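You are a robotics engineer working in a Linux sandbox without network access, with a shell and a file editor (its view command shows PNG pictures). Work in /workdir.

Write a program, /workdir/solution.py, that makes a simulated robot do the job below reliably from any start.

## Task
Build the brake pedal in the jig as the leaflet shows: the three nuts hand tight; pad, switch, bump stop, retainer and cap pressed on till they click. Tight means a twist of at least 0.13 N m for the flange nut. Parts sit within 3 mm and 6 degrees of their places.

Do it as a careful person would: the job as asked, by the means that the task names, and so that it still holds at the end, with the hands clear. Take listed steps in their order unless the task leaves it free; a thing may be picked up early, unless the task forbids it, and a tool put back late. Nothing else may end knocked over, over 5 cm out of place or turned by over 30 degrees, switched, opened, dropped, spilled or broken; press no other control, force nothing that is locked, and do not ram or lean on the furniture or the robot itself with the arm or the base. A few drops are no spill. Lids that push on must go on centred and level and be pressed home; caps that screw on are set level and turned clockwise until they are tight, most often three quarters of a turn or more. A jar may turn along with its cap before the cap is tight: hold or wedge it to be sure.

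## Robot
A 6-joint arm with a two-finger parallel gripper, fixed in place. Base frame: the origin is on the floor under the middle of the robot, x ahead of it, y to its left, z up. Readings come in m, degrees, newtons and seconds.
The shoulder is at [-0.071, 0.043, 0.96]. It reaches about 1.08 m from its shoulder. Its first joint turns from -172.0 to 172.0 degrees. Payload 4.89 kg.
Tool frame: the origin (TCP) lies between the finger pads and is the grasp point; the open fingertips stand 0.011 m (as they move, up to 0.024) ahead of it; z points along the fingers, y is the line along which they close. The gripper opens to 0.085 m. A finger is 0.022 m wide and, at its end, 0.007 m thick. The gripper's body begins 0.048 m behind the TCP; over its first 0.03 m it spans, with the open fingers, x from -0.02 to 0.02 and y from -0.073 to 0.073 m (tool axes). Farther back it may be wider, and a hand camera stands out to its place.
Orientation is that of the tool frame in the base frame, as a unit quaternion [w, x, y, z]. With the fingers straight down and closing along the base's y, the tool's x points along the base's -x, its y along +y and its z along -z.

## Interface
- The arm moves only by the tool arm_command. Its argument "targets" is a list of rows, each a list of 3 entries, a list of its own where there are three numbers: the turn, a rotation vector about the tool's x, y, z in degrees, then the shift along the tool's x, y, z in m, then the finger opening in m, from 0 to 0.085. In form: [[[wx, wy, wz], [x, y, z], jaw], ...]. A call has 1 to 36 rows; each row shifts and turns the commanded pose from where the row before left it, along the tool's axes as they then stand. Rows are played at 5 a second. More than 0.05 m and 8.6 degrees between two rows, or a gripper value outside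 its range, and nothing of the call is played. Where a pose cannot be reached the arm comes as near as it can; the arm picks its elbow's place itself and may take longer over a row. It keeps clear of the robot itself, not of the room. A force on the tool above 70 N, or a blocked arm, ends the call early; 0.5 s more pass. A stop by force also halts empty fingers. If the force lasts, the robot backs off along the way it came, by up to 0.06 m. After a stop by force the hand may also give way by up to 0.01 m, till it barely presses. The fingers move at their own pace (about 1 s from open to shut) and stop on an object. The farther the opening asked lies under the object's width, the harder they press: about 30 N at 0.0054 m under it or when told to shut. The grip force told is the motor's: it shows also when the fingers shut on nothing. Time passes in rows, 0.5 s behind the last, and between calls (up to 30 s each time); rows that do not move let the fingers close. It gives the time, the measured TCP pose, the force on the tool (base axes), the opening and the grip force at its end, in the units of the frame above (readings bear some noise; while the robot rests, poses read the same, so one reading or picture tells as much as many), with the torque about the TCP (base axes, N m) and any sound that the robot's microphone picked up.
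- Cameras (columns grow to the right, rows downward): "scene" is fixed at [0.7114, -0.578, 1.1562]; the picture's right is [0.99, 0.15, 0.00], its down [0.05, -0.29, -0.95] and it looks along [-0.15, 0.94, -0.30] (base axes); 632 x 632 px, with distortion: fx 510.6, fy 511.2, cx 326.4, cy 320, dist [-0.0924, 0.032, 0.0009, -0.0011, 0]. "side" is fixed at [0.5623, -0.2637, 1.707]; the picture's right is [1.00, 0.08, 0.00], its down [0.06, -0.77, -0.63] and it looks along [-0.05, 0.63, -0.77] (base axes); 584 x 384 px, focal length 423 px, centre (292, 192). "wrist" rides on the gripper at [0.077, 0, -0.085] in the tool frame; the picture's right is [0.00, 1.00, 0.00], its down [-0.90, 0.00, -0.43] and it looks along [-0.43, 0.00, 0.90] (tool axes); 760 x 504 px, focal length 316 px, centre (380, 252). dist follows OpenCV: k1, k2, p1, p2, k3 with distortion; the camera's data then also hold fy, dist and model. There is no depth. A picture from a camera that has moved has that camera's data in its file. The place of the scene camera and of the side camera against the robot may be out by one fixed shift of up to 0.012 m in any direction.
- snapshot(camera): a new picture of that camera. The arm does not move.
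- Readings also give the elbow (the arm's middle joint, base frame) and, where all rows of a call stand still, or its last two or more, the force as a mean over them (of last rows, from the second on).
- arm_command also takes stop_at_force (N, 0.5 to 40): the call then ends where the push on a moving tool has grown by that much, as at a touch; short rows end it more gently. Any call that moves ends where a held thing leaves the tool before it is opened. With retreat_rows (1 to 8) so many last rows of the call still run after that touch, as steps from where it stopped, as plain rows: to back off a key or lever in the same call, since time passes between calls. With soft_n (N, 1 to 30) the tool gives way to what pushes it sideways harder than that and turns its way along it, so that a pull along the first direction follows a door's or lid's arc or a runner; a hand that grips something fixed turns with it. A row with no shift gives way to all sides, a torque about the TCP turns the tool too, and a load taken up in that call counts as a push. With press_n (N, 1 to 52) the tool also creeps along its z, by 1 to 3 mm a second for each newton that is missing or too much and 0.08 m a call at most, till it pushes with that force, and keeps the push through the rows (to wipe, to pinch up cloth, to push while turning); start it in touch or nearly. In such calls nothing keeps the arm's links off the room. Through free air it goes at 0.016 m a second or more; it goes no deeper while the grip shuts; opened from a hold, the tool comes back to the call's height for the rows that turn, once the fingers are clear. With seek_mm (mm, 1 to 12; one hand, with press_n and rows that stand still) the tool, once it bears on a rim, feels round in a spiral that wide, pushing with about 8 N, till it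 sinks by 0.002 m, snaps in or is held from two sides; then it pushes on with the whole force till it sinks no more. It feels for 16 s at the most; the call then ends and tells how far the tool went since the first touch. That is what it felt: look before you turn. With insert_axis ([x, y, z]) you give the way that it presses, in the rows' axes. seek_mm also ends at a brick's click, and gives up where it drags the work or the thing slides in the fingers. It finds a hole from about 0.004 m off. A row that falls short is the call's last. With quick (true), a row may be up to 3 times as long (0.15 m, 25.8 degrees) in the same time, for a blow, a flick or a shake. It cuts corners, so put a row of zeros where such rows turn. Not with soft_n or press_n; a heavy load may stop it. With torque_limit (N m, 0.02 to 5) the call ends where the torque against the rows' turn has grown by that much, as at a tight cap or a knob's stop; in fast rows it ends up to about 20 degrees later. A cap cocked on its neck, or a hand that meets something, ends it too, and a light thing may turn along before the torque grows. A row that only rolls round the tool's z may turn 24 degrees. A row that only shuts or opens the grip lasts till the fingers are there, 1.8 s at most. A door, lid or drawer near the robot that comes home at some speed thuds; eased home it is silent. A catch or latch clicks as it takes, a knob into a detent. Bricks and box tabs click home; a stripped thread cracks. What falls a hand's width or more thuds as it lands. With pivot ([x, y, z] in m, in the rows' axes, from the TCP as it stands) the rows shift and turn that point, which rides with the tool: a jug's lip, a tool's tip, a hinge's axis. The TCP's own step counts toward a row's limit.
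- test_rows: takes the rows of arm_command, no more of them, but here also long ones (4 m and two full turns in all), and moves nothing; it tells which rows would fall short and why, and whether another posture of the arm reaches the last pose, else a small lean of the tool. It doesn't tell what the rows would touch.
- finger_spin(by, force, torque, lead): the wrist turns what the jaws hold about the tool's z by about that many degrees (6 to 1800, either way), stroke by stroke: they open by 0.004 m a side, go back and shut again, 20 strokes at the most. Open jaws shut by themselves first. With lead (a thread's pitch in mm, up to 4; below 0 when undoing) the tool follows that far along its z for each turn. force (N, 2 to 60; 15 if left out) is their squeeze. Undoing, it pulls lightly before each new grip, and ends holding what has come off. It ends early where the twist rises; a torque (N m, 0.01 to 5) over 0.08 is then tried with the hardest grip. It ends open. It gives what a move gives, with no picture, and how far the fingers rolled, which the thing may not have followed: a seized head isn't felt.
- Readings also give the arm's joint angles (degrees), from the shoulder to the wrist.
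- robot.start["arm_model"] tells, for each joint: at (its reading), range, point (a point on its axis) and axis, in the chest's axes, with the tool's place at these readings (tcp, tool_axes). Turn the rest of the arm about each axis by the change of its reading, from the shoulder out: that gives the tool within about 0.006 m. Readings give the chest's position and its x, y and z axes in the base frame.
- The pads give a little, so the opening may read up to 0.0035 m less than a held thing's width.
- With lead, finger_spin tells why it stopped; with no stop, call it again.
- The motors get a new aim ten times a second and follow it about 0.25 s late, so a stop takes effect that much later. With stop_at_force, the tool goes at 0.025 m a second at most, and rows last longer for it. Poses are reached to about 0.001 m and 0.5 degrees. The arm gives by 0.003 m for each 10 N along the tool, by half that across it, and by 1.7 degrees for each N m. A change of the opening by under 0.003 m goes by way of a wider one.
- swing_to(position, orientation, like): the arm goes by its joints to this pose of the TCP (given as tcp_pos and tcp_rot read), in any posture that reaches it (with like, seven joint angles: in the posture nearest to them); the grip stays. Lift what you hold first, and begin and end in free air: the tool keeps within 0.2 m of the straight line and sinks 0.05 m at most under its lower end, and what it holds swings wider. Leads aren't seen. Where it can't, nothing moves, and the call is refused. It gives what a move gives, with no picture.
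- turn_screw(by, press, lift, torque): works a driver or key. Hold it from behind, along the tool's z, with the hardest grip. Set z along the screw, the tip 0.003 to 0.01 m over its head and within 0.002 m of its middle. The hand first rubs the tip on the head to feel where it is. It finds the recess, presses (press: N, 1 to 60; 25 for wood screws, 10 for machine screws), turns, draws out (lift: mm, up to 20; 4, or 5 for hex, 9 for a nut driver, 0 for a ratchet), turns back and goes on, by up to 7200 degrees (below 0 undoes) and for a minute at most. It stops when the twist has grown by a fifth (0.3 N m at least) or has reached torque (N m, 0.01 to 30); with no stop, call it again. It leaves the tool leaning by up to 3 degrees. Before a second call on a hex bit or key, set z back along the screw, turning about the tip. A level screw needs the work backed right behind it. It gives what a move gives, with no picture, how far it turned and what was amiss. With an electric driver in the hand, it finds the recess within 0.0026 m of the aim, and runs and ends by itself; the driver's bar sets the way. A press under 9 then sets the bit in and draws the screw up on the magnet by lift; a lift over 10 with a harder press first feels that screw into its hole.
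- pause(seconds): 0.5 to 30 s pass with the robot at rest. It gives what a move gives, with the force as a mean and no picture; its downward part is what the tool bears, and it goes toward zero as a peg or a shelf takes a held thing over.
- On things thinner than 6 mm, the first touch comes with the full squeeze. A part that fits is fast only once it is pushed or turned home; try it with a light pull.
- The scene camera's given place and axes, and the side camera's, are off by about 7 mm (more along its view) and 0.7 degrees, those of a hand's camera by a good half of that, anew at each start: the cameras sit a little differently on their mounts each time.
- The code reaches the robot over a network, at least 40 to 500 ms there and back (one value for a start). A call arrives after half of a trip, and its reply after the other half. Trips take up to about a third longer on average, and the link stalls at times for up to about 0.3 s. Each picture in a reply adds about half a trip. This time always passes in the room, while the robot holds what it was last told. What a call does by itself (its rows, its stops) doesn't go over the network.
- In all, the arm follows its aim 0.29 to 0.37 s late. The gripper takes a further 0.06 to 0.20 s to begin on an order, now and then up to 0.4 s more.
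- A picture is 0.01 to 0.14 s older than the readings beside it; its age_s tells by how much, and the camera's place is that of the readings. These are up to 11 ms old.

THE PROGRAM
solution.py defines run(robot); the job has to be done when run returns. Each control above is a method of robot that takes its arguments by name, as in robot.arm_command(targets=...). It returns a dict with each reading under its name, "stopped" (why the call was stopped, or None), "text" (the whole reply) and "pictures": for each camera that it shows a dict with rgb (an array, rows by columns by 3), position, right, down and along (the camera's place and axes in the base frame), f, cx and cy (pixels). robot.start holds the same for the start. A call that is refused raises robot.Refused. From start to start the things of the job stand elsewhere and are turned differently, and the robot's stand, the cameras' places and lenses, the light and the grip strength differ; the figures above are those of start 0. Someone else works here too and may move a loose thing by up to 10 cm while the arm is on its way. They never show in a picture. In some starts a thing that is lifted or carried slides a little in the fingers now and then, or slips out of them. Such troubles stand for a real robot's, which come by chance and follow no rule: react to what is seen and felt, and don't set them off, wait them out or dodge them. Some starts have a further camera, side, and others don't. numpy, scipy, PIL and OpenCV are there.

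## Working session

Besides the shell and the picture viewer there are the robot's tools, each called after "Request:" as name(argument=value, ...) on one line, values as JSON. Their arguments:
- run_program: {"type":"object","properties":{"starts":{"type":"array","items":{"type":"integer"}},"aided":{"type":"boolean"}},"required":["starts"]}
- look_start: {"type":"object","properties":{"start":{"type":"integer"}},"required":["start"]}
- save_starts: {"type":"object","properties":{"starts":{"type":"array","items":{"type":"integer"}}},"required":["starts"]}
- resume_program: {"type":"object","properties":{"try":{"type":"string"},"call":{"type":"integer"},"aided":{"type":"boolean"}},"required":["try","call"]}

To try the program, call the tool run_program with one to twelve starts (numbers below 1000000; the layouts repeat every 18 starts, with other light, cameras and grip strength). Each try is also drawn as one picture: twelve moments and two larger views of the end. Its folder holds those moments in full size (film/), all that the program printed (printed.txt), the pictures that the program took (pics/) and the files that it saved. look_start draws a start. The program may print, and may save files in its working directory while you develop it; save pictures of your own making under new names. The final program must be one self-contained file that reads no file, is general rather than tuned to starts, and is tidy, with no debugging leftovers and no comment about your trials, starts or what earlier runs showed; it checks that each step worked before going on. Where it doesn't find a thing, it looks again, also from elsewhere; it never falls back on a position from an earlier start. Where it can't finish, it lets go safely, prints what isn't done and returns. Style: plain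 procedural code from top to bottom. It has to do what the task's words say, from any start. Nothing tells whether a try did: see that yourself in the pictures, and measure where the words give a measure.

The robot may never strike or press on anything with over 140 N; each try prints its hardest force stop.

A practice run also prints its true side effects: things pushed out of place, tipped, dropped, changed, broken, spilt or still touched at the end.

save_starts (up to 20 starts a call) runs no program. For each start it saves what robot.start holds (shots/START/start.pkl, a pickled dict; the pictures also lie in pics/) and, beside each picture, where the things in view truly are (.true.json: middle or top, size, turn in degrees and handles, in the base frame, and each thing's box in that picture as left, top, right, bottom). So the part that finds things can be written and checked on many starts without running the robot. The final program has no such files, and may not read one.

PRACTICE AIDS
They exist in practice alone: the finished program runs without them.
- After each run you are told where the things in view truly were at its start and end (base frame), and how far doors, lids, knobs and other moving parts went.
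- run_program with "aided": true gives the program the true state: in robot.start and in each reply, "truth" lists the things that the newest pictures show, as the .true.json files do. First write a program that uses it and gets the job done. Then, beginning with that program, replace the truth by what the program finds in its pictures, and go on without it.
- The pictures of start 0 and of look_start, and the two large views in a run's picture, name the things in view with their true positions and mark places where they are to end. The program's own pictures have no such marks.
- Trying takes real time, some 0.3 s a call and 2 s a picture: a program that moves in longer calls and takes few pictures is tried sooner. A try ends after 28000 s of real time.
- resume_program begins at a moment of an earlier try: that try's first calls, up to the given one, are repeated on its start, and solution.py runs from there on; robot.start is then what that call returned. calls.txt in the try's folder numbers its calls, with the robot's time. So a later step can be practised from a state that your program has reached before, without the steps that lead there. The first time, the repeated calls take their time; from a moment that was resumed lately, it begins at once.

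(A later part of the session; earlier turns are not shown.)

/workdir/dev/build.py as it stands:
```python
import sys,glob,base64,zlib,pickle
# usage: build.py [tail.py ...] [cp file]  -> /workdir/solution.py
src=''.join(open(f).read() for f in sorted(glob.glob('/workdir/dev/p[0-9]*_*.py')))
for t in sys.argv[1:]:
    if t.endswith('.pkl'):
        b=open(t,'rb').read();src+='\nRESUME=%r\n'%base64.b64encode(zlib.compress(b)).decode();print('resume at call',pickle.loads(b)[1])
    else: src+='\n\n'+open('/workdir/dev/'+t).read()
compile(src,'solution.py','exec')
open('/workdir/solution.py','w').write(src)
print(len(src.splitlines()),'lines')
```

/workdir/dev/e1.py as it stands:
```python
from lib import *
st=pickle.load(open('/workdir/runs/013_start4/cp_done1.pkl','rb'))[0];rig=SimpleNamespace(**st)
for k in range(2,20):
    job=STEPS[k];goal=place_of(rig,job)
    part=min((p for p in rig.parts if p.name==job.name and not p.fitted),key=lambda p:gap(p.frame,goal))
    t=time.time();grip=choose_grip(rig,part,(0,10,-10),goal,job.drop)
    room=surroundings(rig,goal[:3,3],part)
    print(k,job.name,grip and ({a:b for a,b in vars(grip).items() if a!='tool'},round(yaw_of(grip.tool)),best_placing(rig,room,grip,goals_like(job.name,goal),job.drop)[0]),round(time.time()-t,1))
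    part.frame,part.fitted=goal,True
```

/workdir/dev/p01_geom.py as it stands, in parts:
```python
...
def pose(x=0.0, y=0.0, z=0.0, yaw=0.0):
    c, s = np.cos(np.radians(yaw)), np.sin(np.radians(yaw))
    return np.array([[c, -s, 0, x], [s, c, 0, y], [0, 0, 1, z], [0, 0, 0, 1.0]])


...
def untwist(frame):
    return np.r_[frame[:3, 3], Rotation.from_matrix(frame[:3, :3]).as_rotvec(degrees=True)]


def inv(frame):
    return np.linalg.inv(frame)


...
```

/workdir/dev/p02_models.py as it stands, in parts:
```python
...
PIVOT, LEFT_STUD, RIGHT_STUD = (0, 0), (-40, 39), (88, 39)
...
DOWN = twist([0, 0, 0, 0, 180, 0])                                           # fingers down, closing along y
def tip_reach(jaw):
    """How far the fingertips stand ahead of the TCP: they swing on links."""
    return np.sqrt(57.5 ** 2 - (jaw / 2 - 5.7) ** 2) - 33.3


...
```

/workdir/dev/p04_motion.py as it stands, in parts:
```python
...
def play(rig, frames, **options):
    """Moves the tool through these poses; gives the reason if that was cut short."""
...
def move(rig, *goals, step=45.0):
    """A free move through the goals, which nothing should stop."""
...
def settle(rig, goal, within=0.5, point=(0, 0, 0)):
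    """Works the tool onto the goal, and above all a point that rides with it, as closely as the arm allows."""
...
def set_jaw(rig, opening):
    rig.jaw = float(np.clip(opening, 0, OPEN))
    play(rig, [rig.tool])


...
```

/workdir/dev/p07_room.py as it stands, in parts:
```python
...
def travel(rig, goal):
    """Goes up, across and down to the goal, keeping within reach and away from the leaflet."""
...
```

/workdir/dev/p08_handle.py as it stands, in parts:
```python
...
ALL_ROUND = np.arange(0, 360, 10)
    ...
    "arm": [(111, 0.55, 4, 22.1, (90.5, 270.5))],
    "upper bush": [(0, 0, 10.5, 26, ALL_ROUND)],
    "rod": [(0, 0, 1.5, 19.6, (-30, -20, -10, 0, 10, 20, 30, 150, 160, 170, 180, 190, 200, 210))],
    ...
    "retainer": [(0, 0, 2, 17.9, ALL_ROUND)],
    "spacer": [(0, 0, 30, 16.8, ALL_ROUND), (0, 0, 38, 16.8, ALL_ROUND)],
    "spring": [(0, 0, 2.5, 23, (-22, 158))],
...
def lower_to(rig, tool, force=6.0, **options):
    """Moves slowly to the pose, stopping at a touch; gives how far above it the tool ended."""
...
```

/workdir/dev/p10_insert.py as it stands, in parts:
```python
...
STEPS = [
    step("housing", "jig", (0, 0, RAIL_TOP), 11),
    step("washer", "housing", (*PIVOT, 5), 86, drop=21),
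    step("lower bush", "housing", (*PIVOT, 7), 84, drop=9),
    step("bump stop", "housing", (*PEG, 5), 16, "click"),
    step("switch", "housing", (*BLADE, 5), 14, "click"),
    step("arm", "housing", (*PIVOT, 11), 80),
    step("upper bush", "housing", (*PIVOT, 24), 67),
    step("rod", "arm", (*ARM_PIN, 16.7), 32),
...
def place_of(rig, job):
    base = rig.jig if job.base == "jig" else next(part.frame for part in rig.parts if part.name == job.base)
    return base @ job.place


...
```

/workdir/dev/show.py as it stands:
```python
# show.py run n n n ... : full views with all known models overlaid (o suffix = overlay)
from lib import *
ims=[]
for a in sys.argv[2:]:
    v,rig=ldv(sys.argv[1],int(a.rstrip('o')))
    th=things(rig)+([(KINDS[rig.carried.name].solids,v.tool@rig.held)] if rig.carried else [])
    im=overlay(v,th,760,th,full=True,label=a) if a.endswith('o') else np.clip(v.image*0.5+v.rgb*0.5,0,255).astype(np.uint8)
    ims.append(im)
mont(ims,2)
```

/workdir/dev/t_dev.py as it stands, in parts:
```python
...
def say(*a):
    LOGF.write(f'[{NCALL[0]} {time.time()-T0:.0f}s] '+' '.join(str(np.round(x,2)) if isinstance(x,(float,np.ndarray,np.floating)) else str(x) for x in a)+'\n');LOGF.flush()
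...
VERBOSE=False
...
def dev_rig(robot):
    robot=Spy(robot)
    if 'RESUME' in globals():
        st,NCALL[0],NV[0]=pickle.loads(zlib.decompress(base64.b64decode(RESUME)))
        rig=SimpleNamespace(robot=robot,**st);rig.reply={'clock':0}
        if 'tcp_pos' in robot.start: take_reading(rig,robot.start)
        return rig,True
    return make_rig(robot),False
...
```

```bash
cd /workdir/dev; python - <<'E'
s=open('p08_handle.py').read()
s=s.replace('"spacer": [(0, 0, 30, 16.8, ALL_ROUND), (0, 0, 38, 16.8, ALL_ROUND)]','"spacer": [(0, 0, 38, 16.8, ALL_ROUND)]')
s=s.replace("(0, 0, 10.5, 26, ALL_ROUND)","(0, 0, 11, 26, ALL_ROUND)")
open('p08_handle.py','w').write(s)
s=open('p10_insert.py').read()
s=s.replace('(*PIVOT, 24), 67)','(*PIVOT, 24), 67, drop=3)')
open('p10_insert.py','w').write(s)
E
sed -i 's/LAST=5/LAST=8/' t_c.py
cat > lg.sh <<'E'
#!/bin/bash
# compact log: drop plain free moves
grep -v -E "arm_command [0-9]+ \{\} .* g [0-9.]+  $" /workdir/runs/$1/log.txt | grep -v "  view " | sed -e 's/stopped in row/stop/; s/the force on the tool changed by as much as was asked.*/force/; s/arm_command/ac/; s/np.float64//g' | cut -c1-${2:-260}
E
chmod +x lg.sh; OMP_NUM_THREADS=1 python e1.py | sed -n '5p;9,10p'; python build.py t_dev.py t_c.py ../runs/013_start4/cp_done1.pkl
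```

```text
6 upper bush ({'width': 26, 'lean': 0, 'rank': 0, 'opening': 38, 'margin': 8}, 180, np.float64(5.98649903121179)) 0.2
10 spacer ({'width': 16.8, 'lean': 0, 'rank': 0, 'opening': 28.8, 'margin': np.float64(7.93389783000987)}, 170, np.float64(3.9636066405506205)) 0.2
11 spacer ({'width': 16.8, 'lean': 0, 'rank': 0, 'opening': 28.8, 'margin': np.float64(7.983465025338367)}, 170, np.float64(3.980489709553039)) 0.3
resume at call 79
1319 lines
```

Request:
resume_program(try="013_start4", call=79, aided=true)

```text
start 4: the program crashed; ended at 336 s after 76 calls; force stops 0; side effects: none; picture: runs/014_start4/film.png
truly, at the start (base frame, m): pedal housing middle [0.347, 0.691, 0.786], turned -172.0 degrees; bare pedal arm middle [0.327, 0.377, 0.763], turned -37.0 degrees; thrust washer middle [0.506, 0.159, 0.753], turned -43.0 degrees; flanged bush middle [0.613, 0.032, 0.748], turned 121.0 degrees; spacer tube middle [0.507, 0.063, 0.768], turned 125.0 degrees; thrust washer middle [0.542, 0.116, 0.753], turned -31.0 degrees; flanged bush middle [0.589, 0.171, 0.748], turned -75.0 degrees; spacer tube middle [0.638, 0.066, 0.768], turned -60.0 degrees; push rod middle [0.074, 0.56, 0.745], turned -134.0 degrees; spring sleeve middle [0.594, 0.247, 0.748], turned -72.0 degrees; return spring middle [0.796, 0.176, 0.747], turned -146.0 degrees; housing cover middle [0.09, 0.663, 0.751], turned -53.0 degrees; ribbed pad middle [0.625, 0.292, 0.765], turned 137.0 degrees; rod retainer middle [0.526, 0.2, 0.746], turned -79.0 degrees; bump stop middle [0.617, 0.218, 0.754], turned -135.0 degrees; stop lamp switch middle [0.675, 0.347, 0.755], turned 80.0 degrees
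truly, at the end (base frame, m): pedal housing middle [0.377, 0.504, 0.808], turned -45.0 degrees; bare pedal arm middle [0.327, 0.377, 0.763], turned -37.0 degrees; thrust washer middle [0.354, 0.516, 0.769], turned -9.0 degrees; flanged bush middle [0.354, 0.516, 0.778], turned 146.0 degrees; spacer tube middle [0.507, 0.063, 0.768], turned 125.0 degrees; thrust washer middle [0.542, 0.116, 0.753], turned -31.0 degrees; flanged bush middle [0.589, 0.171, 0.748], turned -75.0 degrees; spacer tube middle [0.638, 0.066, 0.768], turned -60.0 degrees; push rod middle [0.074, 0.56, 0.745], turned -134.0 degrees; spring sleeve middle [0.594, 0.247, 0.748], turned -72.0 degrees; return spring middle [0.796, 0.176, 0.747], turned -146.0 degrees; housing cover middle [0.09, 0.663, 0.751], turned -53.0 degrees; ribbed pad middle [0.625, 0.292, 0.765], turned 137.0 degrees; rod retainer middle [0.526, 0.2, 0.746], turned -79.0 degrees; bump stop middle [0.363, 0.473, 0.782], turned -60.0 degrees; stop lamp switch middle [0.386, 0.431, 0.783], turned -45.0 degrees
Traceback (most recent call last):
  File "solution.py", line 1316, in run
    for k in range(sum(p.fitted for p in rig.parts),LAST): do_step(rig,k)
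                                                           ~~~~~~~^^^^^^^
  File "solution.py", line 1288, in do_step
    if not ok: raise Trouble('grasp')
               ^^^^^^^^^^^^^^^^^^^^^^
<run_path>.Trouble: grasp
```

```bash
cd /workdir; dev/lg.sh 014_start4 330
```

```text
[79 35s] === STEP 2 lower bush
[79 35s] {'width': 18, 'lean': 0, 'rank': 0, 'opening': 30, 'margin': (4.860336164515353)} -170.0
[83 44s]   > ac 8 {'stop_at_force': 6.0} p [612.5  31.4 769.8] F [0.4, -0.5, 0.1] T [0.03, 0.02, 0.0] w 29.5 g 0.0  
[84 47s]   > ac 1 {} p [612.4  31.4 769.8] F [0.3, 0.2, 0.3] T [0.03, 0.0, -0.01] w 17.0 g 37.7  {'mean force': [0.02, 0.03, -0.09]}
[84 47s] grasp True 17.0 18
[85 49s] placing 2.46 [ 0.02 -0.31  6.97  0.    0.   75.04]
[87 61s]   held moved [-0.29 -0.07 -0.24 -0.01 -0.03 -0.  ] (0.6848107658633894, 116)
[87 61s]   goal moved [ 0.25 -0.33  0.07 -0.01 -0.    0.02] (0.7497152764608572, 1624)
[93 70s] CHECKPOINT over2 call 93 clock 222.3
[94 75s]   > ac 20 {'stop_at_force': 6.0} p [353.9 516.4 852.9] F [-0.4, -0.8, -0.5] T [0.03, 0.0, -0.02] w 17.0 g 37.7 stop 10: force
[94 75s] lowered: off [ 0.75  0.51 54.3   0.3   0.03 -0.19] [-0.4 -0.8 -0.5]
[97 84s]   > ac 13 {'stop_at_force': 6.0} p [353.7 515.5 805.6] F [0.8, 0.1, -0.2] T [0.03, -0.01, -0.03] w 17.0 g 37.8  
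[97 84s] lowered: off [ 0.15 -0.35  7.   -0.06 -0.03  0.32] [ 0.8  0.1 -0.2]
[99 88s]   > ac 1 {} p [353.7 515.6 805.7] F [-0.1, -1.0, 0.3] T [-0.02, 0.0, 0.01] w 24.3 g 0.1  {'mean force': [0.07, 0.05, 0.06]}
[101 91s] CHECKPOINT done2 call 101 clock 235.0
[101 91s] === STEP 3 bump stop
[101 92s] {'width': 15.9, 'lean': 0, 'rank': 0, 'opening': 27.9, 'margin': (7.985343624253177)} 160.0
[105 99s]   > ac 9 {'stop_at_force': 6.0} p [618.1 218.  774.8] F [0.2, 0.6, 0.7] T [-0.01, 0.03, -0.01] w 28.3 g 0.2  
[108 103s]   > ac 1 {} p [616.4 218.3 775. ] F [0.4, -0.6, -0.3] T [-0.04, -0.02, -0.02] w 15.4 g 37.7  {'mean force': [-0.11, -0.05, -0.12]}
[108 103s] grasp True 15.4 15.9
[109 105s] placing 3.98 [ 37.04 -23.39   4.97   0.     0.   112.54]
[112 115s]   held moved [-0.1  -0.06 -0.09 -0.03  0.25  0.01] (0.7888092368266865, 59)
[112 115s]   goal moved [ 0.05 -0.42 -0.    0.   -0.    0.03] (0.7022202570197944, 922)
[113 117s] CHECKPOINT over3 call 113 clock 258.3
[114 122s]   > ac 6 {'stop_at_force': 6.0} p [362.9 473.2 803. ] F [0.0, 0.4, 0.6] T [0.03, 0.06, -0.02] w 15.4 g 37.9 stop 6: force
[114 122s] lowered: off [ 0.08  0.18  1.12 -0.06  0.08 -0.15] [0.  0.4 0.6]
[115 125s]   > ac 5 {'press_n': 12} p [362.9 473.2 803. ] F [-2.4, -1.8, 12.3] T [-0.09, 0.07, 0.0] w 15.4 g 37.8  {'mean force': [-2.03, -1.71, 11.41]}
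[115 125s] pressed 12 [ 0.13  0.14  1.12 -0.14 -0.   -0.15] .1935, 0.1355, 1.3452]
joints allow a turn about the tool's z of: [180.0, -170.0]
chest position: [-0.0001, -0.0003, 0.96]
chest axes: [[1.0, 0.0, 0.0002], [0.0, 1.0, 0.0002], [-0.0002, -0.0002, 1.0]]
[116 129s]   > ac 5 {'press_n': 20} p [362.9 473.2 803. ] F [-3.2, -3.9, 19.3] T [-0.06, 0.11, -0.04] w 16.0 g 38.8  {'mean force': [-3.36, -3.49, 18.4]}
[116 129s] pressed 20 [ 0.13  0.14  1.12 -0.14 -0.   -0.15] .1935, 0.1355, 1.3452]
joints allow a turn about the tool's z of: [180.0, -170.0]
chest position: [-0.0002, -0.0004, 0.96]
chest axes: [[1.0, 0.0, 0.0003], [0.0, 1.0, 0.0004], [-0.0003, -0.0004, 1.0]]
[117 133s]   > ac 5 {'press_n': 30} p [363.5 473.5 797.4] F [-3.4, -0.5, 25.2] T [-0.01, 0.08, -0.02] w 15.5 g 36.9  {'mean force': [-3.27, -1.6, 23.66]}
[117 133s] pressed 30 [ 0.88 -0.35 -4.47 -0.21 -0.41 -0.15] .1937, 0.1394, 1.3407]
joints allow a turn about the tool's z of: [180.0, -170.0]
chest position: [-0.0002, -0.0004, 0.96]
chest axes: [[1.0, 0.0, 0.0004], [0.0, 1.0, 0.0004], [-0.0004, -0.0004, 1.0]]
[118 139s]   > ac 5 {'press_n': 40} p [364.  474.  792.3] F [-6.9, -4.1, 41.6] T [-0.09, 0.23, -0.04] w 15.5 g 37.9  {'mean force': [-4.74, -2.17, 32.75]}
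[118 139s] pressed 40 [ 1.49 -0.57 -9.57 -0.13 -0.33 -0.15] 975, 0.1381, 1.3348]
joints allow a turn about the tool's z of: [180.0, -170.0]
chest position: [-0.0006, -0.0006, 0.9599]
chest axes: [[1.0, 0.0, 0.0006], [0.0, 1.0, 0.0007], [-0.0006, -0.0007, 1.0]]
[120 147s]   > ac 1 {} p [364.5 474.4 792.3] F [-1.0, -0.4, 0.3] T [0.01, -0.01, 0.0] w 22.7 g 0.1  {'mean force': [0.04, 0.03, 0.06], 'heard': 'pop'}
[122 151s] CHECKPOINT done3 call 122 clock 274.1
[122 151s] === STEP 4 switch
[122 151s] {'width': 20, 'lean': 0, 'rank': 0, 'opening': 32, 'margin': 8} -90.0
[127 159s]   > ac 10 {'stop_at_force': 6.0} p [675.1 348.  774.5] F [1.0, -0.8, 1.1] T [-0.01, -0.05, 0.01] w 32.2 g 0.1  
[128 160s]   > ac 1 {} p [675.  348.  774.6] F [-0.6, -0.4, 0.4] T [0.01, 0.0, -0.01] w 20.1 g 37.8  {'mean force': [-0.02, -0.11, 0.16]}
[128 160s] grasp True 20.1 20
[129 161s] placing 5.96 [ 83.15 -37.25   4.97   0.     0.     0.04]
[133 174s]   held moved [ 0.1  -0.06 -0.08  0.21  0.24  0.07] (0.6537333993851278, 143)
[133 174s]   goal moved [-0.15  0.2   0.11  0.    0.01 -0.1 ] (0.6520009158485573, 1013)
[134 176s] CHECKPOINT over4 call 134 clock 300.1
[135 178s]   > ac 5 {'stop_at_force': 6.0} p [385.6 431.5 816.7] F [-0.4, 0.2, 0.3] T [0.0, -0.03, 0.0] w 20.1 g 37.8 stop 3: force
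[135 178s] lowered: off [-0.33  0.12 15.1  -0.01  0.01 -0.36] [-0.4  0.2  0.3]
[137 184s]   > ac 5 {'stop_at_force': 6.0} p [385.8 431.2 802.8] F [-0.5, 0.2, 0.0] T [-0.01, 0.05, 0.03] w 20.1 g 38.2 stop 5: force
[137 184s] lowered: off [ 0.02  0.05  1.2  -0.01  0.01  0.15] [-0.5  0.2  0. ]
[138 189s]   > ac 5 {'press_n': 12} p [385.8 431.1 802.8] F [-2.9, 1.6, 12.9] T [-0.1, 0.05, 0.0] w 20.1 g 37.2  {'mean force': [-3.46, 0.92, 11.55]}
[138 189s] pressed 12 [ 0.1  -0.02  1.2  -0.01  0.01  0.15] .19, 0.1156, 1.3502]
joints allow a turn about the tool's z of: [180.0, -160.0]
chest position: [-0.0003, -0.0003, 0.9601]
chest axes: [[1.0, 0.0, 0.0002], [0.0, 1.0, 0.0002], [-0.0002, -0.0002, 1.0]]
[139 192s]   > ac 5 {'press_n': 20} p [385.8 431.1 802.8] F [-4.1, 0.1, 20.3] T [-0.14, 0.11, 0.01] w 20.1 g 37.8  {'mean force': [-5.1, 0.03, 18.35]}
[139 192s] pressed 20 [ 0.1  -0.02  1.2  -0.01  0.01  0.26] .19, 0.1156, 1.3502]
joints allow a turn about the tool's z of: [180.0, -160.0]
chest position: [-0.0004, -0.0005, 0.9601]
chest axes: [[1.0, 0.0, 0.0004], [0.0, 1.0, 0.0003], [-0.0004, -0.0003, 1.0]]
[140 196s]   > ac 5 {'press_n': 30} p [385.8 431.2 802.8] F [-6.1, -4.4, 30.2] T [-0.16, 0.13, -0.01] w 20.1 g 38.3  {'mean force': [-5.92, -4.07, 28.29]}
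[140 196s] pressed 30 [ 0.11  0.09  1.2   0.05 -0.14  0.26] 1911, 0.1142, 1.347]
joints allow a turn about the tool's z of: [180.0, -160.0]
chest position: [-0.0006, -0.0007, 0.9601]
chest axes: [[1.0, 0.0, 0.0005], [0.0, 1.0, 0.0005], [-0.0005, -0.0005, 1.0]]
[141 200s]   > ac 5 {'press_n': 40} p [387.1 432.1 797.2] F [-0.9, -2.3, 32.8] T [-0.1, 0.05, 0.04] w 20.1 g 37.8  {'mean force': [-3.94, -2.9, 32.66]}
[141 200s] pressed 40 [ 0.37  1.95 -4.4   0.56 -0.1   0.15] 195, 0.1175, 1.3465]
joints allow a turn about the tool's z of: [180.0, -160.0]
chest position: [-0.0005, -0.0006, 0.9601]
chest axes: [[1.0, 0.0, 0.0004], [0.0, 1.0, 0.0005], [-0.0004, -0.0005, 1.0]]
[143 206s]   > ac 1 {} p [387.1 432.1 797.2] F [0.6, -0.9, -0.3] T [-0.02, 0.03, 0.02] w 26.3 g 0.0  {'mean force': [0.14, 0.1, 0.11]}
[145 209s] CHECKPOINT done4 call 145 clock 317.2
[145 209s] === STEP 5 arm
[145 210s] {'width': 22.1, 'lean': 0, 'rank': 0, 'opening': 29.1, 'margin': 5} -179.5
[150 219s]   > ac 16 {'stop_at_force': 6.0} p [319.3 400.5 766.6] F [0.9, 0.3, 0.4] T [0.02, 0.01, -0.01] w 29.4 g 0.1  
[153 221s]   > ac 1 {} p [320.5 401.2 767.9] F [-0.2, 1.1, 0.4] T [-0.02, -0.02, -0.01] w 24.5 g 38.0  {'mean force': [0.05, -0.04, 0.29]}
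[154 222s]   > ac 1 {} p [320.5 401.2 767.9] F [-0.4, -0.2, -0.1] T [0.0, 0.02, -0.03] w 28.9 g 0.0  {'mean force': [-0.27, 0.07, 0.21]}
[155 223s] grasp False 28.9 22.1
```

```bash
cd /workdir/dev; grep " view " ../runs/014_start4/log.txt | tr '\n' ' '; python show.py 014_start4 36 37o 40 42o; cat > t_d.py <<'E'
def run(robot):
    global VERBOSE
    rig,resumed=dev_rig(robot);VERBOSE=True
    for k,h in ((3,27.8),(4,29.6)):
        goal=place_of(rig,STEPS[k]);rig.jaw=0
        top=goal@pose(z=h+tip_reach(0),yaw=90)@DOWN
        travel(rig,pose(z=8)@top);settle(rig,pose(z=8)@top)
        lower_to(rig,pose(z=-4)@top,4);say('touch',untwist(inv(top)@rig.tool))
        for f in (15,25,32,38,44,52):
            play(rig,[rig.tool]*5,press_n=f);say('pressed',f,untwist(inv(top)@rig.tool))
        move(rig,pose(z=8)@top);settle(rig,pose(z=8)@top)
        lower_to(rig,pose(z=-4)@top,4);say('touch',untwist(inv(top)@rig.tool))
        move(rig,pose(z=80)@top)
E
python build.py t_dev.py t_d.py ../runs/014_start4/cp_done4.pkl
```

```text
[82 42s]   view 30 [87 61s]   view 31 [98 87s]   view 32 [101 91s]   view 33 [104 97s]   view 34 [112 115s]   view 35 [119 141s]   view 36 [122 151s]   view 37 [125 156s]   view 38 [133 174s]   view 39 [142 201s]   view 40 [145 209s]   view 41 [149 216s]   view 42 resume at call 145
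1295 lines
```

View /workdir/m.png

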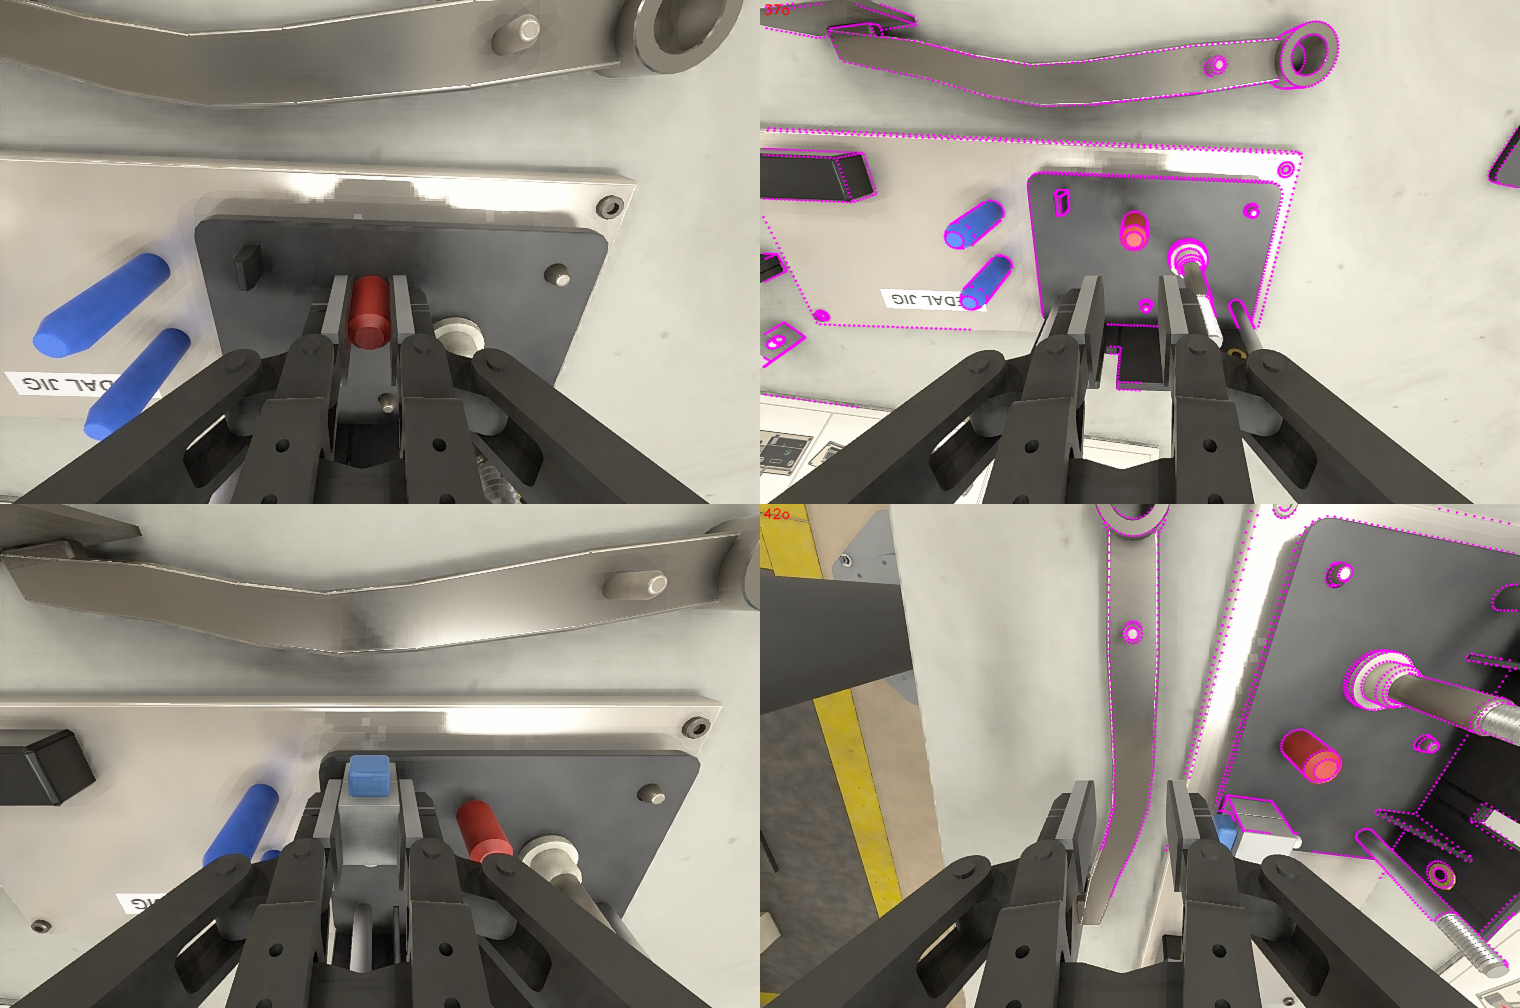

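Request:
resume_program(try="014_start4", call=145, aided=true)

```text
start 4: the program ran to its end; ended at 369 s after 34 calls; force stops 0; side effects: none; picture: runs/015_start4/film.png
truly, at the start (base frame, m): pedal housing middle [0.347, 0.691, 0.786], turned -172.0 degrees; bare pedal arm middle [0.327, 0.377, 0.763], turned -37.0 degrees; thrust washer middle [0.506, 0.159, 0.753], turned -43.0 degrees; flanged bush middle [0.613, 0.032, 0.748], turned 121.0 degrees; spacer tube middle [0.507, 0.063, 0.768], turned 125.0 degrees; thrust washer middle [0.542, 0.116, 0.753], turned -31.0 degrees; flanged bush middle [0.589, 0.171, 0.748], turned -75.0 degrees; spacer tube middle [0.638, 0.066, 0.768], turned -60.0 degrees; push rod middle [0.074, 0.56, 0.745], turned -134.0 degrees; spring sleeve middle [0.594, 0.247, 0.748], turned -72.0 degrees; return spring middle [0.796, 0.176, 0.747], turned -146.0 degrees; housing cover middle [0.09, 0.663, 0.751], turned -53.0 degrees; ribbed pad middle [0.625, 0.292, 0.765], turned 137.0 degrees; rod retainer middle [0.526, 0.2, 0.746], turned -79.0 degrees; bump stop middle [0.617, 0.218, 0.754], turned -135.0 degrees; stop lamp switch middle [0.675, 0.347, 0.755], turned 80.0 degrees
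truly, at the end (base frame, m): pedal housing middle [0.377, 0.504, 0.808], turned -45.0 degrees; bare pedal arm middle [0.327, 0.377, 0.763], turned -37.0 degrees; thrust washer middle [0.354, 0.516, 0.769], turned -9.0 degrees; flanged bush middle [0.354, 0.516, 0.778], turned 146.0 degrees; spacer tube middle [0.507, 0.063, 0.768], turned 125.0 degrees; thrust washer middle [0.542, 0.116, 0.753], turned -31.0 degrees; flanged bush middle [0.589, 0.171, 0.748], turned -75.0 degrees; spacer tube middle [0.638, 0.066, 0.768], turned -60.0 degrees; push rod middle [0.074, 0.56, 0.745], turned -134.0 degrees; spring sleeve middle [0.594, 0.247, 0.748], turned -72.0 degrees; return spring middle [0.796, 0.176, 0.747], turned -146.0 degrees; housing cover middle [0.09, 0.663, 0.751], turned -53.0 degrees; ribbed pad middle [0.625, 0.292, 0.765], turned 137.0 degrees; rod retainer middle [0.526, 0.2, 0.746], turned -79.0 degrees; bump stop middle [0.363, 0.473, 0.782], turned -61.0 degrees; stop lamp switch middle [0.386, 0.431, 0.783], turned -45.0 degrees
```

```bash
cd /workdir; dev/lg.sh 015_start4 330
```

```text
[151 167s]   > ac 3 {'stop_at_force': 4} p [363.4 473.2 819.9] F [-1.4, 0.0, 0.5] T [0.01, 0.01, -0.01] w 0.0 g 27.4 stop 3: force
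[151 167s] touch [-0.05 -0.43 -0.88 -0.25  0.02 -0.12]
[152 169s]   > ac 5 {'press_n': 15} p [363.5 473.3 819.7] F [-2.0, -3.0, 14.4] T [-0.09, 0.07, -0.01] w 0.0 g 28.1  {'mean force': [-2.7, -2.32, 13.98]}
[152 169s] pressed 15 [-0.19 -0.43 -0.68 -0.25  0.02 -0.12]
[153 172s]   > ac 5 {'press_n': 25} p [363.6 473.4 819.7] F [-4.8, -4.4, 25.0] T [-0.1, 0.06, 0.0] w 0.0 g 28.0  {'mean force': [-4.26, -3.91, 22.94]}
[153 172s] pressed 25 [-0.33 -0.43 -0.68 -0.21 -0.09 -0.23]
[154 174s]   > ac 5 {'press_n': 32} p [363.7 473.6 819.6] F [-6.1, -5.9, 31.2] T [-0.17, 0.13, 0.01] w 0.0 g 28.3  {'mean force': [-5.38, -5.0, 30.89]}
[154 174s] pressed 32 [-0.54 -0.36 -0.58 -0.21 -0.09 -0.12]
[155 178s]   > ac 5 {'press_n': 38} p [363.6 473.7 819.5] F [-4.8, -4.5, 38.6] T [-0.16, 0.15, 0.01] w 0.0 g 27.7  {'mean force': [-4.81, -4.96, 37.29]}
[155 178s] pressed 38 [-0.54 -0.22 -0.48 -0.23 -0.34 -0.12]
[156 181s]   > ac 5 {'press_n': 44} p [363.8 473.9 819.6] F [-5.6, -5.9, 45.9] T [-0.17, 0.16, -0.03] w 0.0 g 27.6  {'mean force': [-6.2, -4.95, 43.31]}
[156 181s] pressed 44 [-0.83 -0.21 -0.58 -0.18 -0.45 -0.12]
[157 185s]   > ac 5 {'press_n': 52} p [363.9 473.8 819.5] F [-8.7, -6.1, 49.6] T [-0.15, 0.24, 0.0] w 0.0 g 27.6  {'mean force': [-7.57, -5.9, 50.29]}
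[157 185s] pressed 52 [-0.83 -0.36 -0.48 -0.33 -0.39 -0.12]
[162 195s]   > ac 4 {'stop_at_force': 4} p [363.4 473.4 820. ] F [-0.1, 0.2, 0.4] T [-0.02, 0.03, -0.02] w 0.0 g 27.6 stop 4: force
[162 195s] touch [-0.19 -0.29 -0.98 -0.25  0.02 -0.12]
[166 200s]   > ac 4 {'stop_at_force': 4} p [385.1 430.5 822.3] F [0.9, -0.2, 0.8] T [0.03, 0.04, 0.04] w 0.0 g 27.5 stop 4: force
[166 200s] touch [ 0.83  0.11 -1.48 -0.1  -0.04 -0.12]
[167 205s]   > ac 5 {'press_n': 15} p [385.1 430.5 822.2] F [-2.6, -1.9, 15.5] T [-0.08, 0.1, 0.01] w 0.0 g 28.3  {'mean force': [-2.66, -2.16, 13.72]}
[167 205s] pressed 15 [ 0.83  0.11 -1.38 -0.1  -0.04 -0.12]
[168 209s]   > ac 5 {'press_n': 25} p [385.1 430.5 822.2] F [-5.2, -5.0, 24.5] T [-0.18, 0.18, 0.01] w 0.0 g 27.1  {'mean force': [-4.54, -3.86, 23.22]}
[168 209s] pressed 25 [ 0.83  0.11 -1.38 -0.1  -0.04 -0.12]
[169 212s]   > ac 5 {'press_n': 32} p [385.2 430.5 822.1] F [-5.7, -6.4, 32.2] T [-0.21, 0.17, -0.03] w 0.0 g 27.8  {'mean force': [-6.11, -4.98, 31.25]}
[169 212s] pressed 32 [ 0.75  0.04 -1.28  0.05 -0.11 -0.12]
[170 216s]   > ac 5 {'press_n': 38} p [385.2 430.6 822.1] F [-8.1, -6.0, 39.5] T [-0.23, 0.25, 0.03] w 0.0 g 27.5  {'mean force': [-7.15, -5.74, 37.11]}
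[170 216s] pressed 38 [ 0.68  0.11 -1.28  0.05 -0.11 -0.12]
[171 219s]   > ac 5 {'press_n': 44} p [385.2 430.6 822.1] F [-9.0, -7.9, 43.6] T [-0.28, 0.31, 0.0] w 0.0 g 27.7  {'mean force': [-8.48, -6.98, 43.34]}
[171 219s] pressed 44 [ 0.68  0.11 -1.28 -0.02 -0.26 -0.12]
[172 224s]   > ac 5 {'press_n': 52} p [385.3 430.7 822.1] F [-9.5, -8.3, 51.6] T [-0.25, 0.32, -0.02] w 0.0 g 27.9  {'mean force': [-9.77, -7.82, 50.46]}
[172 224s] pressed 52 [ 0.54  0.11 -1.28 -0.02 -0.26 -0.12]
[178 235s]   > ac 4 {'stop_at_force': 4} p [386.  431.1 822.1] F [0.3, -0.3, 0.1] T [0.06, -0.01, -0.02] w 0.0 g 27.0 stop 4: force
[178 235s] touch [-0.24 -0.1  -1.28 -0.06 -0.15  0.24]
```

```bash
cd /workdir/dev; cat > t_d.py <<'E'
def run(robot):
    global VERBOSE
    rig,resumed=dev_rig(robot);VERBOSE=True
    for k,h,w in ((3,12,16),(4,12,20)):
        goal=place_of(rig,STEPS[k]);rig.jaw=w+10
        top=goal@pose(z=h+tip_reach(w),yaw=-90)@DOWN
        travel(rig,pose(z=30)@top);lower_to(rig,top);settle(rig,top)
        set_jaw(rig,0)
        lower_to(rig,pose(z=6)@top,8);say('pulled',untwist(inv(top)@rig.tool),rig.reply['text'])
        lower_to(rig,pose(z=-3)@top,8);say('pushed',untwist(inv(top)@rig.tool))
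        play(rig,[rig.tool]*5,press_n=22);say('pressed',untwist(inv(top)@rig.tool),rig.reply['text'])
        set_jaw(rig,w+10)
        move(rig,pose(z=80)@top)
E
python build.py t_dev.py t_d.py ../runs/014_start4/cp_done4.pkl
```

```text
resume at call 145
1295 lines
```

Request:
resume_program(try="014_start4", call=145, aided=true)

```text
start 4: the program ran to its end; ended at 361 s after 25 calls; force stops 0; side effects: none; picture: runs/016_start4/film.png
truly, at the start (base frame, m): pedal housing middle [0.347, 0.691, 0.786], turned -172.0 degrees; bare pedal arm middle [0.327, 0.377, 0.763], turned -37.0 degrees; thrust washer middle [0.506, 0.159, 0.753], turned -43.0 degrees; flanged bush middle [0.613, 0.032, 0.748], turned 121.0 degrees; spacer tube middle [0.507, 0.063, 0.768], turned 125.0 degrees; thrust washer middle [0.542, 0.116, 0.753], turned -31.0 degrees; flanged bush middle [0.589, 0.171, 0.748], turned -75.0 degrees; spacer tube middle [0.638, 0.066, 0.768], turned -60.0 degrees; push rod middle [0.074, 0.56, 0.745], turned -134.0 degrees; spring sleeve middle [0.594, 0.247, 0.748], turned -72.0 degrees; return spring middle [0.796, 0.176, 0.747], turned -146.0 degrees; housing cover middle [0.09, 0.663, 0.751], turned -53.0 degrees; ribbed pad middle [0.625, 0.292, 0.765], turned 137.0 degrees; rod retainer middle [0.526, 0.2, 0.746], turned -79.0 degrees; bump stop middle [0.617, 0.218, 0.754], turned -135.0 degrees; stop lamp switch middle [0.675, 0.347, 0.755], turned 80.0 degrees
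truly, at the end (base frame, m): pedal housing middle [0.377, 0.504, 0.808], turned -45.0 degrees; bare pedal arm middle [0.327, 0.377, 0.763], turned -37.0 degrees; thrust washer middle [0.354, 0.517, 0.769], turned -9.0 degrees; flanged bush middle [0.354, 0.516, 0.778], turned 146.0 degrees; spacer tube middle [0.507, 0.063, 0.768], turned 125.0 degrees; thrust washer middle [0.542, 0.116, 0.753], turned -31.0 degrees; flanged bush middle [0.589, 0.171, 0.748], turned -75.0 degrees; spacer tube middle [0.638, 0.066, 0.768], turned -60.0 degrees; push rod middle [0.074, 0.56, 0.745], turned -134.0 degrees; spring sleeve middle [0.594, 0.247, 0.748], turned -72.0 degrees; return spring middle [0.796, 0.176, 0.747], turned -146.0 degrees; housing cover middle [0.09, 0.663, 0.751], turned -53.0 degrees; ribbed pad middle [0.625, 0.292, 0.765], turned 137.0 degrees; rod retainer middle [0.526, 0.2, 0.746], turned -79.0 degrees; bump stop middle [0.363, 0.474, 0.782], turned -60.0 degrees; stop lamp switch middle [0.387, 0.431, 0.783], turned -45.0 degrees
```

```bash
cd /workdir; dev/lg.sh 016_start4 330 | grep -v -E '^(chest|joint|elbow|tcp_|grip_|wrist_|ft_|clock)'
```

```text
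[146 6s]   > ac 29 {} p [365.  471.2 892.4] F [0.2, 1.3, 0.0] T [0.02, 0.01, -0.01] w 26.5 g 0.1  {'out of reach, approached as far as the arm can': 'row 27 (row 27: joint 6 at its end (1 is at the shoulder); short by 0.003 m and 3.0 degrees)'}
[147 8s]   > ac 23 {'stop_at_force': 6.0} p [365.7 470.  857.3] F [-1.1, 0.9, -0.2] T [0.0, 0.0, 0.0] w 26.5 g 0.0  {'out of reach, approached as far as the arm can': 'row 10 (row 10: joint 6 at its end (1 is at the shoulder); short by 0.005 m and 1.0 degrees)'}
[148 9s]   > ac 2 {} p [366.6 469.9 839. ] F [0.4, -0.5, -0.2] T [0.0, -0.03, 0.01] w 26.5 g 0.1  {'out of reach, approached as far as the arm can': 'row 1 (row 1: joint 6 at its end (1 is at the shoulder); short by 0.009 m and 1.0 degrees)'}
[149 10s]   > ac 1 {} p [366.9 469.4 827.3] F [0.4, -0.5, 0.2] T [0.03, 0.02, 0.0] w 26.5 g 0.0  {'out of reach, approached as far as the arm can': 'row 1 (row 1: joint 6 at its end (1 is at the shoulder); short by 0.025 m and 2.0 degrees)'}
[150 11s]   > ac 1 {} p [367.1 469.4 823. ] F [0.0, 0.2, -0.5] T [0.03, 0.0, -0.01] w 26.5 g 0.1  {'out of reach, approached as far as the arm can': 'row 1 (row 1: joint 6 at its end (1 is at the shoulder); short by 0.02 m and 2.0 degrees)'}
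[151 11s]   > ac 1 {} p [366.9 469.2 818.8] F [-0.5, -1.1, -0.3] T [-0.01, 0.0, 0.0] w 26.5 g 0.0  {'out of reach, approached as far as the arm can': 'row 1 (row 1: joint 6 at its end (1 is at the shoulder); short by 0.017 m and 2.0 degrees)'}
[152 12s]   > ac 1 {} p [366.8 469.3 815.9] F [0.3, -0.7, -0.1] T [0.01, 0.0, -0.01] w 26.5 g 0.1  {'out of reach, approached as far as the arm can': 'row 1 (row 1: joint 6 at its end (1 is at the shoulder); short by 0.014 m and 2.0 degrees)'}
[153 13s]   > ac 1 {} p [366.9 468.9 813.8] F [-0.4, 0.2, -1.2] T [-0.01, 0.01, 0.01] w 26.5 g 0.0  {'out of reach, approached as far as the arm can': 'row 1 (row 1: joint 6 at its end (1 is at the shoulder); short by 0.011 m and 3.0 degrees)'}
[154 16s]   > ac 1 {} p [365.9 470.1 819.8] F [-5.2, 1.1, 14.4] T [0.06, 0.16, -0.01] w 0.2 g 28.0  {'mean force': [-4.87, 3.32, 5.73], 'heard': 'snap'}
[155 20s]   > ac 3 {'stop_at_force': 8} p [366.3 469.8 820. ] F [-0.5, -1.3, 1.5] T [-0.03, 0.06, -0.01] w 0.2 g 27.5 stop 3: force
[155 20s] pulled [ -0.3    4.88 -16.54   1.21   0.38  -2.38] clock: 336.1
out of reach, approached as far as the arm can: row 2 (row 2: joint 6 at its end (1 is at the shoulder); short by 0.005 m and 2.0 degrees)
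stop 3: force
[156 23s]   > ac 6 {'stop_at_force': 8} p [366.3 469.9 820. ] F [0.0, 0.4, 1.3] T [-0.01, 0.0, 0.0] w 0.2 g 27.7 stop 3: force
[156 23s] pushed [ -0.23   4.81 -16.54   1.21   0.38  -2.38]
[157 26s]   > ac 5 {'press_n': 22} p [366.6 470.  819.5] F [-4.7, -4.5, 21.2] T [-0.05, 0.16, 0.04] w 0.2 g 27.6  {'mean force': [-3.52, -3.17, 18.93]}
[157 26s] pressed [  0.06   4.95 -16.04   1.37   0.57  -2.48] clock: 339.3
mean force: [-3.52, -3.17, 18.93]
[158 30s]   > ac 1 {} p [366.7 469.9 819.8] F [0.7, -0.3, 0.7] T [0.04, -0.02, -0.01] w 25.8 g 0.2  {'mean force': [0.19, 0.18, 0.28]}
[159 31s]   > ac 2 {} p [366.5 469.8 835.4] F [0.3, -0.3, 0.2] T [0.03, 0.03, -0.03] w 25.8 g 0.0  {'out of reach, approached as far as the arm can': 'row 1 (row 1: joint 6 at its end (1 is at the shoulder); short by 0.008 m and 1.0 degrees)'}
[161 34s]   > ac 8 {'stop_at_force': 6.0} p [386.4 431.5 802.5] F [0.1, -0.2, 0.8] T [-0.01, -0.03, 0.0] w 30.0 g 0.0  
[165 39s]   > ac 1 {} p [385.3 430.8 803.9] F [0.5, 0.1, 0.1] T [-0.02, -0.01, -0.02] w 20.0 g 37.4  {'mean force': [0.18, -0.26, 0.25]}
[166 42s]   > ac 2 {'stop_at_force': 8} p [385.6 431.3 806.9] F [-1.2, -0.4, -3.3] T [-0.28, 0.01, 0.18] w 20.0 g 38.3  
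[166 42s] pulled [ 0.09 -0.32 -3.56 -0.19 -0.45 -0.12] clock: 353.2
[167 46s]   > ac 2 {'stop_at_force': 8} p [385.9 430.7 803.4] F [-3.7, -3.9, 1.6] T [0.12, -0.03, 0.28] w 20.0 g 38.2  
[167 46s] pushed [-0.12  0.31 -0.06  0.44  0.43 -0.12]
[168 51s]   > ac 5 {'press_n': 22} p [386.  430.7 803.4] F [-8.0, -7.9, 21.7] T [-0.1, 0.13, 0.28] w 20.0 g 37.0  {'mean force': [-7.05, -6.46, 18.87]}
[168 51s] pressed [-0.05  0.38 -0.06  0.44  0.43 -0.12] clock: 356.5
mean force: [-7.05, -6.46, 18.87]
[169 56s]   > ac 1 {} p [385.9 430.7 803.4] F [-0.3, 0.1, 0.4] T [-0.01, 0.02, 0.0] w 30.2 g 0.1  {'mean force': [-0.12, -0.37, -0.25]}
```

```bash
cd /workdir/dev; cat > t_d.py <<'E'
def pull(rig,k,w):
    goal=place_of(rig,STEPS[k]);rig.jaw=w+10
    top=goal@pose(z=14+tip_reach(w),yaw=90)@DOWN
    travel(rig,pose(z=30)@top);lower_to(rig,top);settle(rig,top)
    set_jaw(rig,0);z0=rig.tool[2,3]
    for i in range(4):
        play(rig,[pose(z=2)@rig.tool]*4);say('PULLED',k,rig.tool[2,3]-z0,rig.reply['mean force'])
        if rig.force[2]<-9: break
    lower_to(rig,pose(z=-5)@top,5);say('pushed',rig.tool[2,3]-z0)
    set_jaw(rig,w+10)
    move(rig,pose(z=40)@top)
def press(rig,k,h):
    goal=place_of(rig,STEPS[k]);rig.jaw=0
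    top=goal@pose(z=h+tip_reach(0),yaw=90)@DOWN
    travel(rig,pose(z=8)@top);settle(rig,pose(z=8)@top)
    lower_to(rig,pose(z=-4)@top,4);say('touch',untwist(inv(top)@rig.tool))
    for i in range(9):
        play(rig,[pose(z=-2.2)@rig.tool]*3);say('PRESSED',untwist(inv(top)@rig.tool)[2],rig.force)
        if rig.force[2]>60: break
    move(rig,pose(z=35)@top)
def run(robot):
    global VERBOSE
    rig,resumed=dev_rig(robot)
    pull(rig,3,16);pull(rig,4,20);press(rig,4,29.6);pull(rig,4,20)
E
python build.py t_dev.py t_d.py ../runs/014_start4/cp_done4.pkl
```

```text
resume at call 145
1306 lines
```

Request:
resume_program(try="014_start4", call=145, aided=true)

```text
start 4: the program ran to its end; ended at 390 s after 46 calls; force stops 0; side effects: none; picture: runs/017_start4/film.png
truly, at the start (base frame, m): pedal housing middle [0.347, 0.691, 0.786], turned -172.0 degrees; bare pedal arm middle [0.327, 0.377, 0.763], turned -37.0 degrees; thrust washer middle [0.506, 0.159, 0.753], turned -43.0 degrees; flanged bush middle [0.613, 0.032, 0.748], turned 121.0 degrees; spacer tube middle [0.507, 0.063, 0.768], turned 125.0 degrees; thrust washer middle [0.542, 0.116, 0.753], turned -31.0 degrees; flanged bush middle [0.589, 0.171, 0.748], turned -75.0 degrees; spacer tube middle [0.638, 0.066, 0.768], turned -60.0 degrees; push rod middle [0.074, 0.56, 0.745], turned -134.0 degrees; spring sleeve middle [0.594, 0.247, 0.748], turned -72.0 degrees; return spring middle [0.796, 0.176, 0.747], turned -146.0 degrees; housing cover middle [0.09, 0.663, 0.751], turned -53.0 degrees; ribbed pad middle [0.625, 0.292, 0.765], turned 137.0 degrees; rod retainer middle [0.526, 0.2, 0.746], turned -79.0 degrees; bump stop middle [0.617, 0.218, 0.754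], turned -135.0 degrees; stop lamp switch middle [0.675, 0.347, 0.755], turned 80.0 degrees
truly, at the end (base frame, m): pedal housing middle [0.377, 0.504, 0.808], turned -45.0 degrees; bare pedal arm middle [0.327, 0.377, 0.763], turned -37.0 degrees; thrust washer middle [0.354, 0.517, 0.769], turned -9.0 degrees; flanged bush middle [0.354, 0.516, 0.778], turned 146.0 degrees; spacer tube middle [0.507, 0.063, 0.768], turned 125.0 degrees; thrust washer middle [0.542, 0.116, 0.753], turned -31.0 degrees; flanged bush middle [0.589, 0.171, 0.748], turned -75.0 degrees; spacer tube middle [0.638, 0.066, 0.768], turned -60.0 degrees; push rod middle [0.074, 0.56, 0.745], turned -134.0 degrees; spring sleeve middle [0.594, 0.247, 0.748], turned -72.0 degrees; return spring middle [0.796, 0.176, 0.747], turned -146.0 degrees; housing cover middle [0.09, 0.663, 0.751], turned -53.0 degrees; ribbed pad middle [0.625, 0.292, 0.765], turned 137.0 degrees; rod retainer middle [0.526, 0.2, 0.746], turned -79.0 degrees; bump stop middle [0.363, 0.474, 0.782], turned -60.0 degrees; stop lamp switch middle [0.386, 0.431, 0.783], turned -45.0 degrees
```

```bash
cd /workdir; dev/lg.sh 017_start4 230 | grep -E 'PULL|PRESS|heard|touch|pushed'
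```

```text
[149 11s] PULLED 3 2.1 [0.34, 0.12, 0.13]
[150 15s] PULLED 3 4.2 [0.16, -0.21, 0.18]
[151 18s] PULLED 3 6.0 [0.18, -0.04, -0.12]
[152 21s] PULLED 3 8.1 [0.13, -0.12, -0.32]
[153 25s] pushed 0.1
[161 39s] PULLED 4 0.3 [0.15, 0.24, -2.53]
[162 43s] PULLED 4 1.9 [0.23, 0.72, -4.58]
[163 46s] PULLED 4 3.3 [-0.05, 1.52, -4.94]
[164 50s] PULLED 4 5.7 [0.08, 1.52, -4.91]
[165 54s] pushed 0.0
[170 62s] touch [-0.45 -1.44 -1.28 -0.09  0.21 -0.12]
[171 65s] PRESSED -1.28 [-0.3 -0.7  4.8]
[172 68s] PRESSED -1.18 [-2.3 -1.9 11.9]
[173 70s] PRESSED -1.18 [-3.3 -3.3 18.3]
[174 73s] PRESSED -1.18 [-4.9 -4.7 21.8]
[175 75s] PRESSED -1.18 [-5.4 -4.1 27.1]
[176 77s] PRESSED -1.08 [-7.  -5.6 35.6]
[177 79s] PRESSED -1.08 [-8.1 -5.7 39.3]
[178 82s] PRESSED -1.08 [-8.9 -7.  44. ]
[179 85s] PRESSED -1.08 [-9.4 -8.2 49.8]
[185 96s] PULLED 4 0.6 [0.06, 0.13, -2.92]
[186 99s] PULLED 4 1.9 [-0.1, 1.15, -4.68]
[187 102s] PULLED 4 4.0 [-0.01, 1.46, -5.16]
[188 105s] PULLED 4 5.8 [0.18, 1.14, -4.69]
[189 110s] pushed -0.1
```

```bash
cd /workdir; sed -i 's/s\/the force on the tool changed by as much as was asked.\*\/force\//s\/the force on the tool changed by as much as was asked[^{]*\/force \//' dev/lg.sh; cat dev/lg.sh; grep -H heard runs/01[2-7]_start4/log.txt | sed -e 's/T \[[^]]*\]//; s/the force on the tool changed by as much as was asked[^{]*/force /' | cut -c1-250
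```

```text
#!/bin/bash
# compact log: drop plain free moves
grep -v -E "arm_command [0-9]+ \{\} .* g [0-9.]+  $" /workdir/runs/$1/log.txt | grep -v "  view " | sed -e 's/stopped in row/stop/; s/the force on the tool changed by as much as was asked[^{]*/force /; s/arm_command/ac/; s/np.float64//g' | cut -c1-${2:-260}
runs/014_start4/log.txt:[114 122s]   > arm_command 6 {'stop_at_force': 6.0} p [362.9 473.2 803. ] F [0.0, 0.4, 0.6]  w 15.4 g 37.9 stopped in row 6: force {'heard': 'snap'}
runs/014_start4/log.txt:[120 147s]   > arm_command 1 {} p [364.5 474.4 792.3] F [-1.0, -0.4, 0.3]  w 22.7 g 0.1  {'mean force': [0.04, 0.03, 0.06], 'heard': 'pop'}
runs/014_start4/log.txt:[137 184s]   > arm_command 5 {'stop_at_force': 6.0} p [385.8 431.2 802.8] F [-0.5, 0.2, 0.0]  w 20.1 g 38.2 stopped in row 5: force {'heard': 'snap'}
runs/015_start4/log.txt:[151 167s]   > arm_command 3 {'stop_at_force': 4} p [363.4 473.2 819.9] F [-1.4, 0.0, 0.5]  w 0.0 g 27.4 stopped in row 3: force {'heard': 'snap'}
runs/016_start4/log.txt:[154 16s]   > arm_command 1 {} p [365.9 470.1 819.8] F [-5.2, 1.1, 14.4]  w 0.2 g 28.0  {'mean force': [-4.87, 3.32, 5.73], 'heard': 'snap'}
runs/017_start4/log.txt:[153 25s]   > arm_command 4 {'stop_at_force': 5} p [362.8 473.1 805.2] F [0.3, 0.1, -0.1]  w 15.6 g 37.5 stopped in row 4: force {'heard': 'snap'}
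```

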